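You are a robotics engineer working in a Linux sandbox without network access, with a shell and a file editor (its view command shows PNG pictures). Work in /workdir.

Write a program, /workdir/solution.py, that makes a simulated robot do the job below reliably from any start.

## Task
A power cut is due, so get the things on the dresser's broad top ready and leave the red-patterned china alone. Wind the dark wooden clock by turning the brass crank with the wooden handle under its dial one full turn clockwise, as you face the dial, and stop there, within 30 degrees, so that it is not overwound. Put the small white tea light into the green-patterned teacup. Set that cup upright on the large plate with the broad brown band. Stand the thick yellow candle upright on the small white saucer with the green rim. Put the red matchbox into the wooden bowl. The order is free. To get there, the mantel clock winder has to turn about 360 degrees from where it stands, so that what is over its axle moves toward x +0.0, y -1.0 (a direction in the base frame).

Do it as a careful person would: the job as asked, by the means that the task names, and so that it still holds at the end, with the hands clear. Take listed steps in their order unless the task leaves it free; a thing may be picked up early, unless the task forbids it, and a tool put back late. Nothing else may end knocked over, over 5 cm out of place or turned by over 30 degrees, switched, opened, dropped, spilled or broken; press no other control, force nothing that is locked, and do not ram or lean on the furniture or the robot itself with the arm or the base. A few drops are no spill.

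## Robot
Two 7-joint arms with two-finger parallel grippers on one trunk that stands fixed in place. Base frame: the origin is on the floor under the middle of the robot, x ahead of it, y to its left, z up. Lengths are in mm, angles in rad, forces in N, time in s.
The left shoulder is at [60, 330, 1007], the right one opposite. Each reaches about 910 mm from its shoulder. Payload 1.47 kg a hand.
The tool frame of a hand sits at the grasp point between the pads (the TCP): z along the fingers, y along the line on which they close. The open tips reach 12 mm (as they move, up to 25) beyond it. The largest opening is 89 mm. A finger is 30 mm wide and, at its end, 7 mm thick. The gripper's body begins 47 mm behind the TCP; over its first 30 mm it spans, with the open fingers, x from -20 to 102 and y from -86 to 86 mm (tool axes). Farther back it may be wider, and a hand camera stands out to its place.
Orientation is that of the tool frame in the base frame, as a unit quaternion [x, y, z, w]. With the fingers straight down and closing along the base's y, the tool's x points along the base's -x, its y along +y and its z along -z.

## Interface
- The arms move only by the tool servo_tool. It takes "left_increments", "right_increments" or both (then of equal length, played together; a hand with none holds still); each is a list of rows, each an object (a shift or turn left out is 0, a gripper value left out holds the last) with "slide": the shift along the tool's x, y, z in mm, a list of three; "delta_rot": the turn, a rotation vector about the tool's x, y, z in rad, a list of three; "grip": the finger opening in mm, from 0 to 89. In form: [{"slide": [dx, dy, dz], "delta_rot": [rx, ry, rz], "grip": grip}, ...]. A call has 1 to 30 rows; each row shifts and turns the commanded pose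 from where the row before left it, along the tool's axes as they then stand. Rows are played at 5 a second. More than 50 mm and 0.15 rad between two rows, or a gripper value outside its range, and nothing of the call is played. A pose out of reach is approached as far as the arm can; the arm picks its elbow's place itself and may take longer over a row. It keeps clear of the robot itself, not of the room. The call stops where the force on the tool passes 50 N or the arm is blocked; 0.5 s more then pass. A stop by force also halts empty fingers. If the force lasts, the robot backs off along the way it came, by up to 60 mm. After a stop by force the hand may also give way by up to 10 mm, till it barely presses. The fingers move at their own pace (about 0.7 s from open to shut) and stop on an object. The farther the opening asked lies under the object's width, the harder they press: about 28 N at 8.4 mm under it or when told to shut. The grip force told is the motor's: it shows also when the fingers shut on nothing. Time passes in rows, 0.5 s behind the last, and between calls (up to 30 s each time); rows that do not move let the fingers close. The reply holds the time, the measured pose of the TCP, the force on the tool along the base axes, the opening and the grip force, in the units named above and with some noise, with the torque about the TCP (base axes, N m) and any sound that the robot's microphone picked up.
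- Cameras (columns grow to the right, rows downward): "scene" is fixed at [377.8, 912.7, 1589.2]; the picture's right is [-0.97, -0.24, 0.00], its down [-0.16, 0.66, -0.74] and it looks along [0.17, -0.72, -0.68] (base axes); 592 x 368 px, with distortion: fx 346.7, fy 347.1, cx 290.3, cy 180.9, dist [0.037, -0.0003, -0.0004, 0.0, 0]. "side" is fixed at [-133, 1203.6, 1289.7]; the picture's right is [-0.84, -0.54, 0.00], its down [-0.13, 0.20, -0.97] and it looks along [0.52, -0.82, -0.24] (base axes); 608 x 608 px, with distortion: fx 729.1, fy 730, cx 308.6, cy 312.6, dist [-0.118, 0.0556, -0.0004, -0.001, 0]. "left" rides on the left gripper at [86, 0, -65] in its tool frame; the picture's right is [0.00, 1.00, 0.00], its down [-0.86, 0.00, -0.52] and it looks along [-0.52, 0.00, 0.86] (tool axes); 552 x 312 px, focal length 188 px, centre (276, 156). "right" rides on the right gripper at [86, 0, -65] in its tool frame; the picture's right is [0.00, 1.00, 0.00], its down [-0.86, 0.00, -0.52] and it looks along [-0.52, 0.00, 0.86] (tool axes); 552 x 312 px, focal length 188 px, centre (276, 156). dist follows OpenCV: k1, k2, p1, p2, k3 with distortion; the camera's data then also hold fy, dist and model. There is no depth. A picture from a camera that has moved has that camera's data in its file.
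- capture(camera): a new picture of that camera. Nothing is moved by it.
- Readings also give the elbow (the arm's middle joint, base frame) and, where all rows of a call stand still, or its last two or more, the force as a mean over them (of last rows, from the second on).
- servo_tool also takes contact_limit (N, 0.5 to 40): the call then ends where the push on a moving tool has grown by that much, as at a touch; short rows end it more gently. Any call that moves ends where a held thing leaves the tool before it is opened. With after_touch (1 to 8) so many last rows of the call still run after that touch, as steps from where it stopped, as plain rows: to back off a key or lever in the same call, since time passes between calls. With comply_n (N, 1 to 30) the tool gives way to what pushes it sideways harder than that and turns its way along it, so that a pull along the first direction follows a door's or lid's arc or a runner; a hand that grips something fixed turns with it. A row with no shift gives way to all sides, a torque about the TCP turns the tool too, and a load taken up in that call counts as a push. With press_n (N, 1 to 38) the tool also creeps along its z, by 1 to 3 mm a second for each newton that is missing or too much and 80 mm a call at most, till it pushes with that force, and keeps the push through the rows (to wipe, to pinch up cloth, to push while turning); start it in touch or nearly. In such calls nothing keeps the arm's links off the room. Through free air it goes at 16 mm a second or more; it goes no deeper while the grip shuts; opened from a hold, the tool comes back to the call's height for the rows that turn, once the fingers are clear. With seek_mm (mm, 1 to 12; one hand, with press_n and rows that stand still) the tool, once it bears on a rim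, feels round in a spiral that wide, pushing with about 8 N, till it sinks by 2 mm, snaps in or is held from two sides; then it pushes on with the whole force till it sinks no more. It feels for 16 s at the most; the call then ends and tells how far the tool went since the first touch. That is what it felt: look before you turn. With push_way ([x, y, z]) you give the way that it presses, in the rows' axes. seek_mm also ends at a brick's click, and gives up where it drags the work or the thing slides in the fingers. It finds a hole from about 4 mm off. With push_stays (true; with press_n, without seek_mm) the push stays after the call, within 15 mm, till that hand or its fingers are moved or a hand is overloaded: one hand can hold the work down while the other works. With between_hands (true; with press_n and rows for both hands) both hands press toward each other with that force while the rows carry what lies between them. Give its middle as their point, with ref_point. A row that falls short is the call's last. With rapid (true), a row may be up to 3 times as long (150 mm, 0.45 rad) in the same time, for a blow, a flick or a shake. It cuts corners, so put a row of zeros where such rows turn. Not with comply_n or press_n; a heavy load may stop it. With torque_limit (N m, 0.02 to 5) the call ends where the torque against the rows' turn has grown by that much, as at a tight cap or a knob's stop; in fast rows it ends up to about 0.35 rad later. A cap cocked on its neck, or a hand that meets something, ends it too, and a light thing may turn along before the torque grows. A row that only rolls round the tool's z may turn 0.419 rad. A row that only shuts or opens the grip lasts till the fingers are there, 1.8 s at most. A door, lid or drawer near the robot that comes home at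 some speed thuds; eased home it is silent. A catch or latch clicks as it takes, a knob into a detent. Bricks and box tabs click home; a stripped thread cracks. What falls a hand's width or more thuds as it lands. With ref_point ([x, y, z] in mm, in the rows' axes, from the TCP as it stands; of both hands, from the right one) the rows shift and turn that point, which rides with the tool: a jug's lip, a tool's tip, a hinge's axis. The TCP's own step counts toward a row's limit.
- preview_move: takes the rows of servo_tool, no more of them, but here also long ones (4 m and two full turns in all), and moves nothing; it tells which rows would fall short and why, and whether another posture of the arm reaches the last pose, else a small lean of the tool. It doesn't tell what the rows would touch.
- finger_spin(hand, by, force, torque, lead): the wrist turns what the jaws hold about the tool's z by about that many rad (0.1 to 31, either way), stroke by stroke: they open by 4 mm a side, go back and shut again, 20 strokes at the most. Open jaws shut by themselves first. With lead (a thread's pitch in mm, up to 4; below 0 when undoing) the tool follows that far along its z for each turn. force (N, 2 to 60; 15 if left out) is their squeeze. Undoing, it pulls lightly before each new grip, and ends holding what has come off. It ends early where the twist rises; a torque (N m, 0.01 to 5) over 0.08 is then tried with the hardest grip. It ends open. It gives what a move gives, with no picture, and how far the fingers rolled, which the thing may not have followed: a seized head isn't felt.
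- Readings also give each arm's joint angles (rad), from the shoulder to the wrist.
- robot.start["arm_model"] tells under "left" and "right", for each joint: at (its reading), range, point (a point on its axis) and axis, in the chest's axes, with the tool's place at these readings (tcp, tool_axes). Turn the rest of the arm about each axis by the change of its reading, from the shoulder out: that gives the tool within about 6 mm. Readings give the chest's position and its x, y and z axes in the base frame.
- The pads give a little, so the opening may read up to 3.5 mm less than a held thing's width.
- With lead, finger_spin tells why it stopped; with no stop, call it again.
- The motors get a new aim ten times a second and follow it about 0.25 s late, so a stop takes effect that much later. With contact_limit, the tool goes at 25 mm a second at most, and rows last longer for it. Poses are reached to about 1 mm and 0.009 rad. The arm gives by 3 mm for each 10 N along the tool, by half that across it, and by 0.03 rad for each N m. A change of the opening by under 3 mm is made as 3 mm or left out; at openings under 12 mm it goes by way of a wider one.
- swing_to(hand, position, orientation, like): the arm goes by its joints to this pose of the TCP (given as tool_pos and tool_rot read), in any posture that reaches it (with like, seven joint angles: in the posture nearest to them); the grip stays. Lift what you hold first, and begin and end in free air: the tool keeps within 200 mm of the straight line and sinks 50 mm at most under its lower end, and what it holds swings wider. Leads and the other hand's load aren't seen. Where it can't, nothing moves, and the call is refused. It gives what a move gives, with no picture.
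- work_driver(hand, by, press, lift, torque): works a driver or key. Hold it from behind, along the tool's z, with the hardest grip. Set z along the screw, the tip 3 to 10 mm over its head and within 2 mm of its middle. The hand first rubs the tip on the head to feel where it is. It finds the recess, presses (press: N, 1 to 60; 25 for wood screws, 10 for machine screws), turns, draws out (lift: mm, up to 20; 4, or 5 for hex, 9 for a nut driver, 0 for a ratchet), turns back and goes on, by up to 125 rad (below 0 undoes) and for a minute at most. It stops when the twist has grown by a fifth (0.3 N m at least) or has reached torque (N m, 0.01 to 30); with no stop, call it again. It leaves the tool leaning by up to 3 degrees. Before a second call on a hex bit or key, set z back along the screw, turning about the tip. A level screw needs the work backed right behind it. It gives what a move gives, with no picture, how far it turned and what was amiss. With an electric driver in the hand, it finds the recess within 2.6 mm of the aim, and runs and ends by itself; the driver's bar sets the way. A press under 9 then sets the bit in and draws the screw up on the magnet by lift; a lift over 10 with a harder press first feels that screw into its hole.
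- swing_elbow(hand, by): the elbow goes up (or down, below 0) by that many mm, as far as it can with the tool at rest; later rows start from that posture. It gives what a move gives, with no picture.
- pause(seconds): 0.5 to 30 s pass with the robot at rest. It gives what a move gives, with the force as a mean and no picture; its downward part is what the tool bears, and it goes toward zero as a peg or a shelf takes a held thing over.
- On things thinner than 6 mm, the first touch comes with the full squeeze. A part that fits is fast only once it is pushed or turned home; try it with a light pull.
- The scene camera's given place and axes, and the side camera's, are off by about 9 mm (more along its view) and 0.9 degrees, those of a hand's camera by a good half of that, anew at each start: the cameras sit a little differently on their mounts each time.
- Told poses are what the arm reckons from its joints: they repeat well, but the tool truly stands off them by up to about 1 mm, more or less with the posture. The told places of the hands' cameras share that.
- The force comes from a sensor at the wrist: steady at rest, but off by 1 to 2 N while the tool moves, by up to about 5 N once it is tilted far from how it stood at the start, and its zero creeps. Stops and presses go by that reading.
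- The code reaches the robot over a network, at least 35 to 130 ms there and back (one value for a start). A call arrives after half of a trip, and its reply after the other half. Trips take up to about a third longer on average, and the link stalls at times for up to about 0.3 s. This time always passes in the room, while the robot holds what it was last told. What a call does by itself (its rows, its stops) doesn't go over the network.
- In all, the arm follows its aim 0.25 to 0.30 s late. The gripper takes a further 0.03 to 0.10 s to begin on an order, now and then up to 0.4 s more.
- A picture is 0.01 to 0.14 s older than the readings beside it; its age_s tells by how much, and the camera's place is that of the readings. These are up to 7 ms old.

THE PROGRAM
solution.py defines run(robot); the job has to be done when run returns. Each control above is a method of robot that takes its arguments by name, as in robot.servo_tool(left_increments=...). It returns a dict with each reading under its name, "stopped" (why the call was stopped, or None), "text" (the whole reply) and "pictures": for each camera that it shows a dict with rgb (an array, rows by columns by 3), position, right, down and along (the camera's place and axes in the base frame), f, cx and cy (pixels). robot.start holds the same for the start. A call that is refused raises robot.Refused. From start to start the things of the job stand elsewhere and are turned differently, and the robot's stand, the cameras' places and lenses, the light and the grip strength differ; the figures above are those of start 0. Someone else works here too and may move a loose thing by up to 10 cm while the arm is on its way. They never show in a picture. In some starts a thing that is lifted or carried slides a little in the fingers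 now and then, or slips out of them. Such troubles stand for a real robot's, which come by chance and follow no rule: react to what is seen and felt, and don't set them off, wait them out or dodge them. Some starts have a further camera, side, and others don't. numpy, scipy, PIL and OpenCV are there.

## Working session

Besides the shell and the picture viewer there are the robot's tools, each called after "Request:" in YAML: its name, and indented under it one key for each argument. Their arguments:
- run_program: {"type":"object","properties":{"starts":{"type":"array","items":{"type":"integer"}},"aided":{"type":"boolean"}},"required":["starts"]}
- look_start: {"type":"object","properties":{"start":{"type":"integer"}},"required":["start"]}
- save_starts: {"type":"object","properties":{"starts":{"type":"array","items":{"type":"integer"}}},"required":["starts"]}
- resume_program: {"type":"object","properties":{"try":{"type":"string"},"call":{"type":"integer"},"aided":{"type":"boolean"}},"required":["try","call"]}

Start 0 reads:
t: 0.0
left_tool_pos: [386.1, 469.8, 1249.4]
left_tool_rot: [-0.001, 1.0, 0.0, 0.0]
left_ft_force: [0.0, 0.0, 0.0]
left_ft_torque: [0.0, 0.0, 0.0]
left_grip_width: 88.8
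left_finger_force: 0.0
left_joint angles: [-1.346, -0.325, 0.667, 1.438, 0.215, 1.953, 2.52]
left_elbow: [80.1, 270.0, 1297.9]
right_tool_pos: [319.4, 23.5, 1151.6]
right_tool_rot: [0.0, 1.0, -0.001, 0.0]
right_ft_force: [0.0, 0.0, 0.0]
right_ft_torque: [0.0, 0.0, 0.0]
right_grip_width: 88.8
right_finger_force: 0.0
right_joint angles: [0.85, -0.094, 0.082, 1.614, 0.007, 1.623, -2.21]
right_elbow: [73.0, -309.2, 1303.9]
chest position: [0.0, 0.1, 1007.0]
chest axes: [[1.0, 0.0, 0.0], [0.0, 1.0, 0.0], [0.0, 0.0, 1.0]]
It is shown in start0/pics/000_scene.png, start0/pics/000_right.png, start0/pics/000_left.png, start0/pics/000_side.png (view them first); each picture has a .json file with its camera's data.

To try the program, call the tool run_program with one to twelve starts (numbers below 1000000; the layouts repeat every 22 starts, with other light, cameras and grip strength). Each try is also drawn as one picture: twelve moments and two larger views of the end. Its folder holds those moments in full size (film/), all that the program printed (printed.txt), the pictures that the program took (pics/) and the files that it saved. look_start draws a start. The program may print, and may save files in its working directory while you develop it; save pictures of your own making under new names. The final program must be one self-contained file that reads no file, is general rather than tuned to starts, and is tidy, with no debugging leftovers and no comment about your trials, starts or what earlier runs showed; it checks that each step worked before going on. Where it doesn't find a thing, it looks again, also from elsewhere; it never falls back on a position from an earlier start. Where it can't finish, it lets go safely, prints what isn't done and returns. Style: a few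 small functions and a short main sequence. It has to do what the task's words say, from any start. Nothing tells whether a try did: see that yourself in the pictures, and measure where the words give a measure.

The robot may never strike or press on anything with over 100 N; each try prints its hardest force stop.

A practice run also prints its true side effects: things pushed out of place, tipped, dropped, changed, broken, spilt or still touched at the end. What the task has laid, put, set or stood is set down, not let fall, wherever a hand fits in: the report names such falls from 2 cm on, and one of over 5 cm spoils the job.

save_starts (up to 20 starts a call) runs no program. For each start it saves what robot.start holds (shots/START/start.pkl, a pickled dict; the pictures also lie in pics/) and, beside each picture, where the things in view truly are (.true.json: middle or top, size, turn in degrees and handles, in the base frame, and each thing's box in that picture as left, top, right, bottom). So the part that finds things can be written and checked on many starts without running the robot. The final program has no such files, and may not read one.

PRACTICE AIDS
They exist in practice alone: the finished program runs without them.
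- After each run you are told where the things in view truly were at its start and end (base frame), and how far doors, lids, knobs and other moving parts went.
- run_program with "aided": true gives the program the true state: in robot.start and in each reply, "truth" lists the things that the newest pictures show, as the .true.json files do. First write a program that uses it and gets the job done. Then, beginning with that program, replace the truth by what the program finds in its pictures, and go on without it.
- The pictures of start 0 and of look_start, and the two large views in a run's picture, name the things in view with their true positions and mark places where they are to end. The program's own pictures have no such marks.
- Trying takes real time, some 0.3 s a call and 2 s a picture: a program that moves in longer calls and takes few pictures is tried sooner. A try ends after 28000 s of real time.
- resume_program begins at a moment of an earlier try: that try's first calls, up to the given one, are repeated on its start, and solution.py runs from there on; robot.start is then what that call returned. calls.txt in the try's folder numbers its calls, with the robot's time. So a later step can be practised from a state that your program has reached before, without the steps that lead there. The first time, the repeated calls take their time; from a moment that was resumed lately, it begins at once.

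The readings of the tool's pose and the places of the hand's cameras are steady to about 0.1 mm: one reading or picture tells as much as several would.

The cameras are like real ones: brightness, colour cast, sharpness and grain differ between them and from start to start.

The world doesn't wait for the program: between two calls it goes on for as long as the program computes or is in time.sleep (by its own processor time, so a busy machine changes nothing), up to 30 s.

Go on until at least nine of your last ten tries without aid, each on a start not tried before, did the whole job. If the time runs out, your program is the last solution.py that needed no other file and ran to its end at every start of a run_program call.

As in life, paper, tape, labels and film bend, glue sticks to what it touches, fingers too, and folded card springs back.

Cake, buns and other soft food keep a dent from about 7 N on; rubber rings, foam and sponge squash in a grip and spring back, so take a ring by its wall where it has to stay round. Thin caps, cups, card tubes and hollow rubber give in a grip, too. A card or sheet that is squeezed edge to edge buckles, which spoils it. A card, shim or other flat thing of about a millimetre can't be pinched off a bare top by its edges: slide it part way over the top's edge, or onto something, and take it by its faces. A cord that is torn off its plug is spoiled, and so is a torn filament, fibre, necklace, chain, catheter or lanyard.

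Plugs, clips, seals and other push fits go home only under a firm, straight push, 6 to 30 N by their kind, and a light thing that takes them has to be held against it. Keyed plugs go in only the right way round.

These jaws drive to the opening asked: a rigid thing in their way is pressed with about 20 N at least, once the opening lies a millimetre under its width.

```bash
cd /workdir; ls -laR . | head -50; cat start0/pics/*.json; nproc; python3 -c "import cv2, scipy, numpy; print(cv2.__version__, scipy.__version__, numpy.__version__)"; pip list 2>/dev/null
```

```text
.:
total 16
drwxr-xr-x  4 agent agent 4096 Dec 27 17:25 .
drwxr-xr-x 22 root  root  4096 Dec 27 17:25 ..
drwxr-xr-x  2 agent agent 4096 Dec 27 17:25 pics
drwxr-xr-x  3 agent agent 4096 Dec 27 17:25 start0

./pics:
total 8
drwxr-xr-x 2 agent agent 4096 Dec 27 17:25 .
drwxr-xr-x 4 agent agent 4096 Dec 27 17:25 ..

./start0:
total 12
drwxr-xr-x 3 agent agent 4096 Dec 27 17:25 .
drwxr-xr-x 4 agent agent 4096 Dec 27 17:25 ..
drwxr-xr-x 2 agent agent 4096 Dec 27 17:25 pics

./start0/pics:
total 1400
drwxr-xr-x 2 agent agent   4096 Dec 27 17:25 .
drwxr-xr-x 3 agent agent   4096 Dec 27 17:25 ..
-rw-r--r-- 1 agent agent    192 Jan  1  1970 000_left.json
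-rw-r--r-- 1 agent agent 265316 Jan  1  1970 000_left.png
-rw-r--r-- 1 agent agent    192 Jan  1  1970 000_right.json
-rw-r--r-- 1 agent agent 241683 Jan  1  1970 000_right.png
-rw-r--r-- 1 agent agent    272 Jan  1  1970 000_scene.json
-rw-r--r-- 1 agent agent 328061 Jan  1  1970 000_scene.png
-rw-r--r-- 1 agent agent    276 Jan  1  1970 000_side.json
-rw-r--r-- 1 agent agent 561520 Jan  1  1970 000_side.png
{"position": [299.4, 469.2, 1313.2], "right": [-0.001, 1.0, 0.0013], "down": [0.8553, 0.0001, 0.5182], "along": [0.5182, 0.0016, -0.8553], "f": 187.9, "cx": 276.0, "cy": 156.0, "age_s": 0.048}{"position": [233.6, 24.2, 1215.1], "right": [0.0003, 1.0, 0.0002], "down": [0.8559, -0.0003, 0.5172], "along": [0.5172, 0.0001, -0.8559], "f": 187.9, "cx": 276.0, "cy": 156.0, "age_s": 0.048}{"position": [377.8, 912.7, 1589.2], "right": [-0.9715, -0.2371, 0.0], "down": [-0.1605, 0.6576, -0.7361], "along": [0.1745, -0.7151, -0.6769], "f": 346.7, "cx": 290.3, "cy": 180.9, "fy": 347.1, "dist": [0.037, -0.0003, -0.0004, 0.0, 0], "model": "radial", "age_s": 0.034}{"position": [-133.0, 1203.6, 1289.7], "right": [-0.844, -0.5364, 0.0], "down": [-0.1299, 0.2044, -0.9702], "along": [0.5204, -0.8188, -0.2422], "f": 729.1, "cx": 308.6, "cy": 312.6, "fy": 730.0, "dist": [-0.118, 0.0556, -0.0004, -0.001, 0], "model": "radial", "age_s": 0.039}2
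4.12.0 1.16.1 2.3.5
```

View /workdir/start0/pics/000_scene.png

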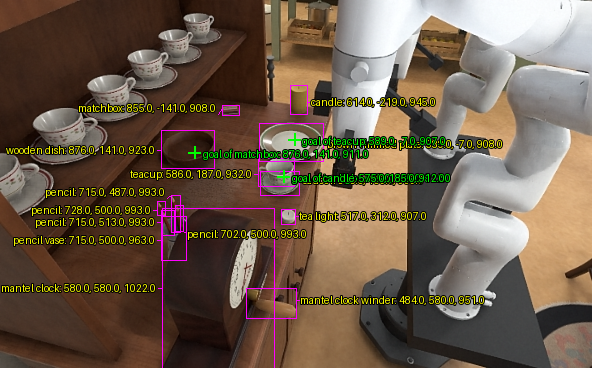

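View /workdir/start0/pics/000_right.png

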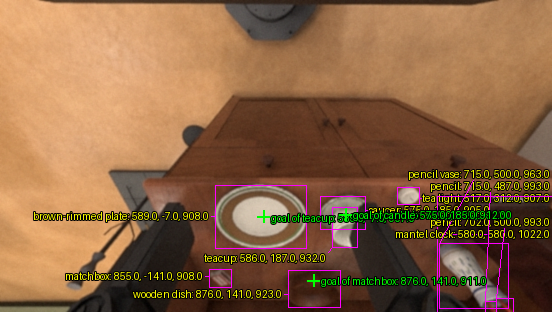

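View /workdir/start0/pics/000_left.png

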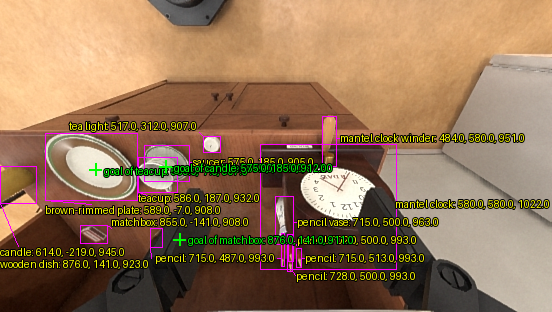

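View /workdir/start0/pics/000_side.png

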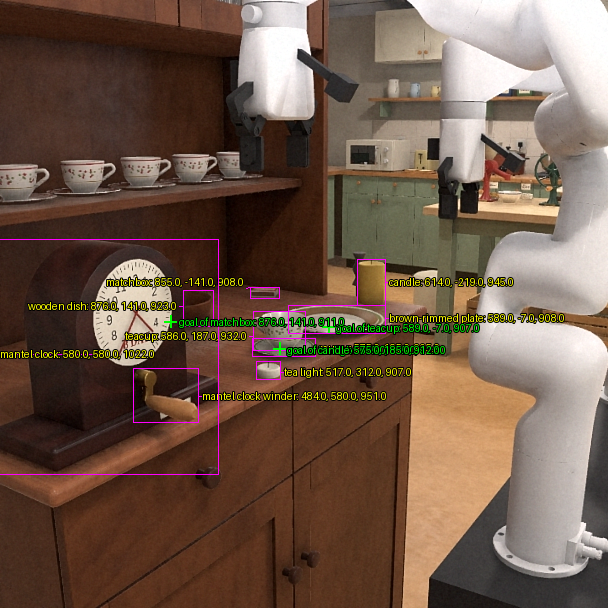

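Request:
save_starts:
  starts: [0,1,2,3,4,5,6,7,8,9,10,11,12,13,14,15,16,17,18,19]

```text
shots/0: start.pkl, pics/000_scene.true.json, pics/000_right.true.json, pics/000_left.true.json, pics/000_side.true.json
shots/1: start.pkl, pics/000_scene.true.json, pics/000_right.true.json, pics/000_left.true.json, pics/000_side.true.json
shots/2: start.pkl, pics/000_scene.true.json, pics/000_right.true.json, pics/000_left.true.json, pics/000_side.true.json
shots/3: start.pkl, pics/000_scene.true.json, pics/000_right.true.json, pics/000_left.true.json, pics/000_side.true.json
shots/4: start.pkl, pics/000_scene.true.json, pics/000_right.true.json, pics/000_left.true.json, pics/000_side.true.json
shots/5: start.pkl, pics/000_scene.true.json, pics/000_right.true.json, pics/000_left.true.json, pics/000_side.true.json
shots/6: start.pkl, pics/000_scene.true.json, pics/000_right.true.json, pics/000_left.true.json, pics/000_side.true.json
shots/7: start.pkl, pics/000_scene.true.json, pics/000_right.true.json, pics/000_left.true.json, pics/000_side.true.json
shots/8: start.pkl, pics/000_scene.true.json, pics/000_right.true.json, pics/000_left.true.json, pics/000_side.true.json
shots/9: start.pkl, pics/000_scene.true.json, pics/000_right.true.json, pics/000_left.true.json, pics/000_side.true.json
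shots/10: start.pkl, pics/000_scene.true.json, pics/000_right.true.json, pics/000_left.true.json, pics/000_side.true.json
shots/11: start.pkl, pics/000_scene.true.json, pics/000_right.true.json, pics/000_left.true.json, pics/000_side.true.json
shots/12: start.pkl, pics/000_scene.true.json, pics/000_right.true.json, pics/000_left.true.json, pics/000_side.true.json
shots/13: start.pkl, pics/000_scene.true.json, pics/000_right.true.json, pics/000_left.true.json, pics/000_side.true.json
shots/14: start.pkl, pics/000_scene.true.json, pics/000_right.true.json, pics/000_left.true.json, pics/000_side.true.json
shots/15: start.pkl, pics/000_scene.true.json, pics/000_right.true.json, pics/000_left.true.json, pics/000_side.true.json
shots/16: start.pkl, pics/000_scene.true.json, pics/000_right.true.json, pics/000_left.true.json, pics/000_side.true.json
shots/17: start.pkl, pics/000_scene.true.json, pics/000_right.true.json, pics/000_left.true.json, pics/000_side.true.json
shots/18: start.pkl, pics/000_scene.true.json, pics/000_right.true.json, pics/000_left.true.json, pics/000_side.true.json
shots/19: start.pkl, pics/000_scene.true.json, pics/000_right.true.json, pics/000_left.true.json, pics/000_side.true.json
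```

```bash
cd /workdir; ls -R shots | head -40; ls pics | head
```

```text
shots:
0
1
10
11
12
13
14
15
16
17
18
19
2
3
4
5
6
7
8
9

shots/0:
pics
start.pkl

shots/0/pics:
000_left.json
000_left.png
000_left.true.json
000_right.json
000_right.png
000_right.true.json
000_scene.json
000_scene.png
000_scene.true.json
000_side.json
000_side.png
000_side.true.json
```

Request:
save_starts:
  starts: [20,21,22,23,44]

```text
shots/20: start.pkl, pics/000_scene.true.json, pics/000_right.true.json, pics/000_left.true.json, pics/000_side.true.json
shots/21: start.pkl, pics/000_scene.true.json, pics/000_right.true.json, pics/000_left.true.json, pics/000_side.true.json
shots/22: start.pkl, pics/000_scene.true.json, pics/000_right.true.json, pics/000_left.true.json, pics/000_side.true.json
shots/23: start.pkl, pics/000_scene.true.json, pics/000_right.true.json, pics/000_left.true.json, pics/000_side.true.json
shots/44: start.pkl, pics/000_scene.true.json, pics/000_right.true.json, pics/000_left.true.json, pics/000_side.true.json
```

```bash
cd /workdir; cat shots/0/pics/000_scene.true.json; echo; python3 -c "
import pickle,pprint
s=pickle.load(open('shots/0/start.pkl','rb'))
for k,v in s.items():
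    if k=='pictures':
        for c,p in v.items(): print(c,{a:(b.shape if a=='rgb' else b) for a,b in p.items()})
    else: print(k,repr(v))
"
```

```text
{"time_s": 0.0, "things": [{"name": "mantel clock winder", "centre": [484.0, 580.0, 951.0], "handles": [[468.0, 580.0, 944.0]], "moves": "turns", "axis": [1.0, 0.0, 0.0], "pivot": [530.0, 580.0, 974.0], "now": 0.0, "shut_open": [0.0, 360.0], "box": [246, 288, 296, 318]}, {"name": "tea light", "centre": [517.0, 312.0, 907.0], "size": [38.0, 38.0, 15.0], "yaw": 176.0, "tilt": 0, "foot_top_z": [900.0, 915.0], "box": [281, 209, 295, 224]}, {"name": "teacup", "centre": [586.0, 187.0, 932.0], "size": [100.0, 74.0, 57.0], "yaw": 10.0, "tilt": 0, "foot_top_z": [904.0, 961.0], "box": [258, 158, 294, 186]}, {"name": "brown-rimmed plate", "centre": [589.0, -7.0, 908.0], "size": [210.0, 210.0, 16.0], "yaw": 177.0, "tilt": 0, "foot_top_z": [900.0, 916.0], "box": [259, 123, 323, 161]}, {"name": "candle", "centre": [614.0, -219.0, 945.0], "size": [60.0, 60.0, 89.0], "yaw": 108.0, "tilt": 0, "foot_top_z": [900.0, 989.0], "box": [290, 85, 307, 114]}, {"name": "saucer", "centre": [575.0, 185.0, 905.0], "size": [112.0, 112.0, 10.0], "yaw": 8.0, "tilt": 0, "foot_top_z": [900.0, 910.0], "box": [260, 171, 299, 195]}, {"name": "matchbox", "centre": [855.0, -141.0, 908.0], "size": [60.0, 37.0, 16.0], "yaw": 25.0, "tilt": 0, "foot_top_z": [900.0, 916.0], "box": [222, 105, 239, 115]}, {"name": "wooden dish", "centre": [876.0, 141.0, 923.0], "size": [156.0, 148.0, 46.0], "yaw": 169.0, "tilt": 0, "foot_top_z": [900.0, 946.0], "box": [161, 130, 214, 168]}, {"name": "mantel clock", "centre": [580.0, 580.0, 1022.0], "size": [300.0, 120.0, 245.0], "yaw": -90.0, "tilt": 0, "foot_top_z": [900.0, 1145.0], "box": [162, 208, 274, 371]}, {"name": "pencil",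 "centre": [702.0, 500.0, 993.0], "size": [7.0, 7.0, 175.0], "yaw": 180.0, "tilt": 4, "foot_top_z": [905.0, 1080.0], "box": [175, 205, 183, 231]}, {"name": "pencil", "centre": [715.0, 487.0, 993.0], "size": [7.0, 7.0, 175.0], "yaw": -90.0, "tilt": 4, "foot_top_z": [905.0, 1080.0], "box": [171, 195, 180, 232]}, {"name": "pencil", "centre": [715.0, 513.0, 993.0], "size": [7.0, 7.0, 175.0], "yaw": 90.0, "tilt": 4, "foot_top_z": [905.0, 1080.0], "box": [161, 210, 174, 235]}, {"name": "pencil", "centre": [728.0, 500.0, 993.0], "size": [7.0, 7.0, 175.0], "yaw": 0.0, "tilt": 4, "foot_top_z": [905.0, 1080.0], "box": [157, 201, 165, 215]}, {"name": "pencil vase", "centre": [715.0, 500.0, 963.0], "size": [66.0, 66.0, 126.0], "yaw": 0.0, "tilt": 0, "foot_top_z": [900.0, 1026.0], "box": [161, 216, 186, 260]}]}
stopped None
text 't: 0.0\nleft_tool_pos: [386.1, 469.8, 1249.4]\nleft_tool_rot: [-0.001, 1.0, 0.0, 0.0]\nleft_ft_force: [0.0, 0.0, 0.0]\nleft_ft_torque: [0.0, 0.0, 0.0]\nleft_grip_width: 88.8\nleft_finger_force: 0.0\nleft_joint angles: [-1.346, -0.325, 0.667, 1.438, 0.215, 1.953, 2.52]\nleft_elbow: [80.1, 270.0, 1297.9]\nright_tool_pos: [319.4, 23.5, 1151.6]\nright_tool_rot: [0.0, 1.0, -0.001, 0.0]\nright_ft_force: [0.0, 0.0, 0.0]\nright_ft_torque: [0.0, 0.0, 0.0]\nright_grip_width: 88.8\nright_finger_force: 0.0\nright_joint angles: [0.85, -0.094, 0.082, 1.614, 0.007, 1.623, -2.21]\nright_elbow: [73.0, -309.2, 1303.9]\nchest position: [0.0, 0.1, 1007.0]\nchest axes: [[1.0, 0.0, 0.0], [0.0, 1.0, 0.0], [0.0, 0.0, 1.0]]'
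t 0.0
left_tool_pos [386.1, 469.8, 1249.4]
left_tool_rot [-0.001, 1.0, 0.0, 0.0]
left_ft_force [0.0, 0.0, 0.0]
left_ft_torque [0.0, 0.0, 0.0]
left_grip_width 88.8
left_finger_force 0.0
left_joint angles [-1.346, -0.325, 0.667, 1.438, 0.215, 1.953, 2.52]
left_elbow [80.1, 270.0, 1297.9]
right_tool_pos [319.4, 23.5, 1151.6]
right_tool_rot [0.0, 1.0, -0.001, 0.0]
right_ft_force [0.0, 0.0, 0.0]
right_ft_torque [0.0, 0.0, 0.0]
right_grip_width 88.8
right_finger_force 0.0
right_joint angles [0.85, -0.094, 0.082, 1.614, 0.007, 1.623, -2.21]
right_elbow [73.0, -309.2, 1303.9]
chest position [0.0, 0.1, 1007.0]
chest axes [[1.0, 0.0, 0.0], [0.0, 1.0, 0.0], [0.0, 0.0, 1.0]]
scene {'position': array([ 377.8,  912.7, 1589.2]), 'right': array([-0.9715, -0.2371,  0.    ]), 'down': array([-0.1605,  0.6576, -0.7361]), 'along': array([ 0.1745, -0.7151, -0.6769]), 'f': 346.7, 'cx': 290.3, 'cy': 180.9, 'fy': 347.1, 'dist': array([ 0.037 , -0.0003, -0.0004,  0.    ,  0.    ]), 'model': 'radial', 'age_s': 0.034, 'rgb': (368, 592, 3)}
right {'position': array([ 233.6,   24.2, 1215.1]), 'right': array([3.e-04, 1.e+00, 2.e-04]), 'down': array([ 8.559e-01, -3.000e-04,  5.172e-01]), 'along': array([ 5.172e-01,  1.000e-04, -8.559e-01]), 'f': 187.9, 'cx': 276.0, 'cy': 156.0, 'age_s': 0.048, 'rgb': (312, 552, 3)}
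left {'position': array([ 299.4,  469.2, 1313.2]), 'right': array([-0.001 ,  1.    ,  0.0013]), 'down': array([8.553e-01, 1.000e-04, 5.182e-01]), 'along': array([ 0.5182,  0.0016, -0.8553]), 'f': 187.9, 'cx': 276.0, 'cy': 156.0, 'age_s': 0.048, 'rgb': (312, 552, 3)}
side {'position': array([-133. , 1203.6, 1289.7]), 'right': array([-0.844 , -0.5364,  0.    ]), 'down': array([-0.1299,  0.2044, -0.9702]), 'along': array([ 0.5204, -0.8188, -0.2422]), 'f': 729.1, 'cx': 308.6, 'cy': 312.6, 'fy': 730.0, 'dist': array([-0.118 ,  0.0556, -0.0004, -0.001 ,  0.    ]), 'model': 'radial', 'age_s': 0.039, 'rgb': (608, 608, 3)}
arm_model {'left': {'at': [-1.34513, -0.32393, 0.66706, 1.4378, 0.21398, 1.95285, 2.51956], 'range': [[-3.05433, 3.05433], [-2.02458, 2.05949], [-3.05433, 3.05433], [-0.05236, 3.15905], [-3.05433, 3.05433], [-1.65806, 3.10669], [-3.05433, 3.05433]], 'point': [[60.0, 330.0, 0.0], [60.0, 330.0, 0.0], [39.1, 239.1, 277.8], [79.5, 270.0, 290.9], [324.2, 425.5, 489.1], [324.2, 425.5, 489.1], [386.0, 469.8, 392.1]], 'axis': [[0.0, 0.0, -1.0], [-0.9747, 0.2237, 0.0], [0.0712, 0.3102, -0.948], [-0.6345, 0.7474, 0.1969], [-0.7534, -0.5412, -0.3735], [-0.5834, 0.8122, -0.0001], [-0.0007, -0.0003, 1.0]], 'slides': [False, False, False, False, False, False, False], 'tcp': [386.1, 469.9, 242.3], 'tool_axes': [[-1.0, -0.0009, -0.0007], [-0.0009, 1.0, 0.0003], [0.0007, 0.0003, -1.0]]}, 'right': {'at': [0.8505, -0.09442, 0.08116, 1.61391, 0.00733, 1.62281, -2.20959], 'range': [[-3.05433, 3.05433], [-2.02458, 2.05949], [-3.05433, 3.05433], [-0.05236, 3.15905], [-3.05433, 3.05433], [-1.65806, 3.10669], [-3.05433, 3.05433]], 'point': [[60.0, -330.0, 0.0], [60.0, -330.0, 0.0], [41.8, -350.8, 291.7], [72.9, -308.8, 296.6], [274.1, -37.1, 391.5], [274.1, -37.1, 391.5], [319.4, 23.8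, 294.4]], 'axis': [[0.0, 0.0, 1.0], [-0.7516, 0.6596, 0.0], [-0.0622, -0.0709, 0.9955], [-0.8024, 0.5967, -0.0076], [0.5957, 0.8016, 0.051], [-0.8026, 0.5965, -0.0004], [-0.0003, -0.0011, -1.0]], 'slides': [False, False, False, False, False, False, False], 'tcp': [319.4, 23.7, 144.6], 'tool_axes': [[-1.0, 0.0002, 0.0003], [0.0002, 1.0, -0.0011], [-0.0003, -0.0011, -1.0]]}}
```

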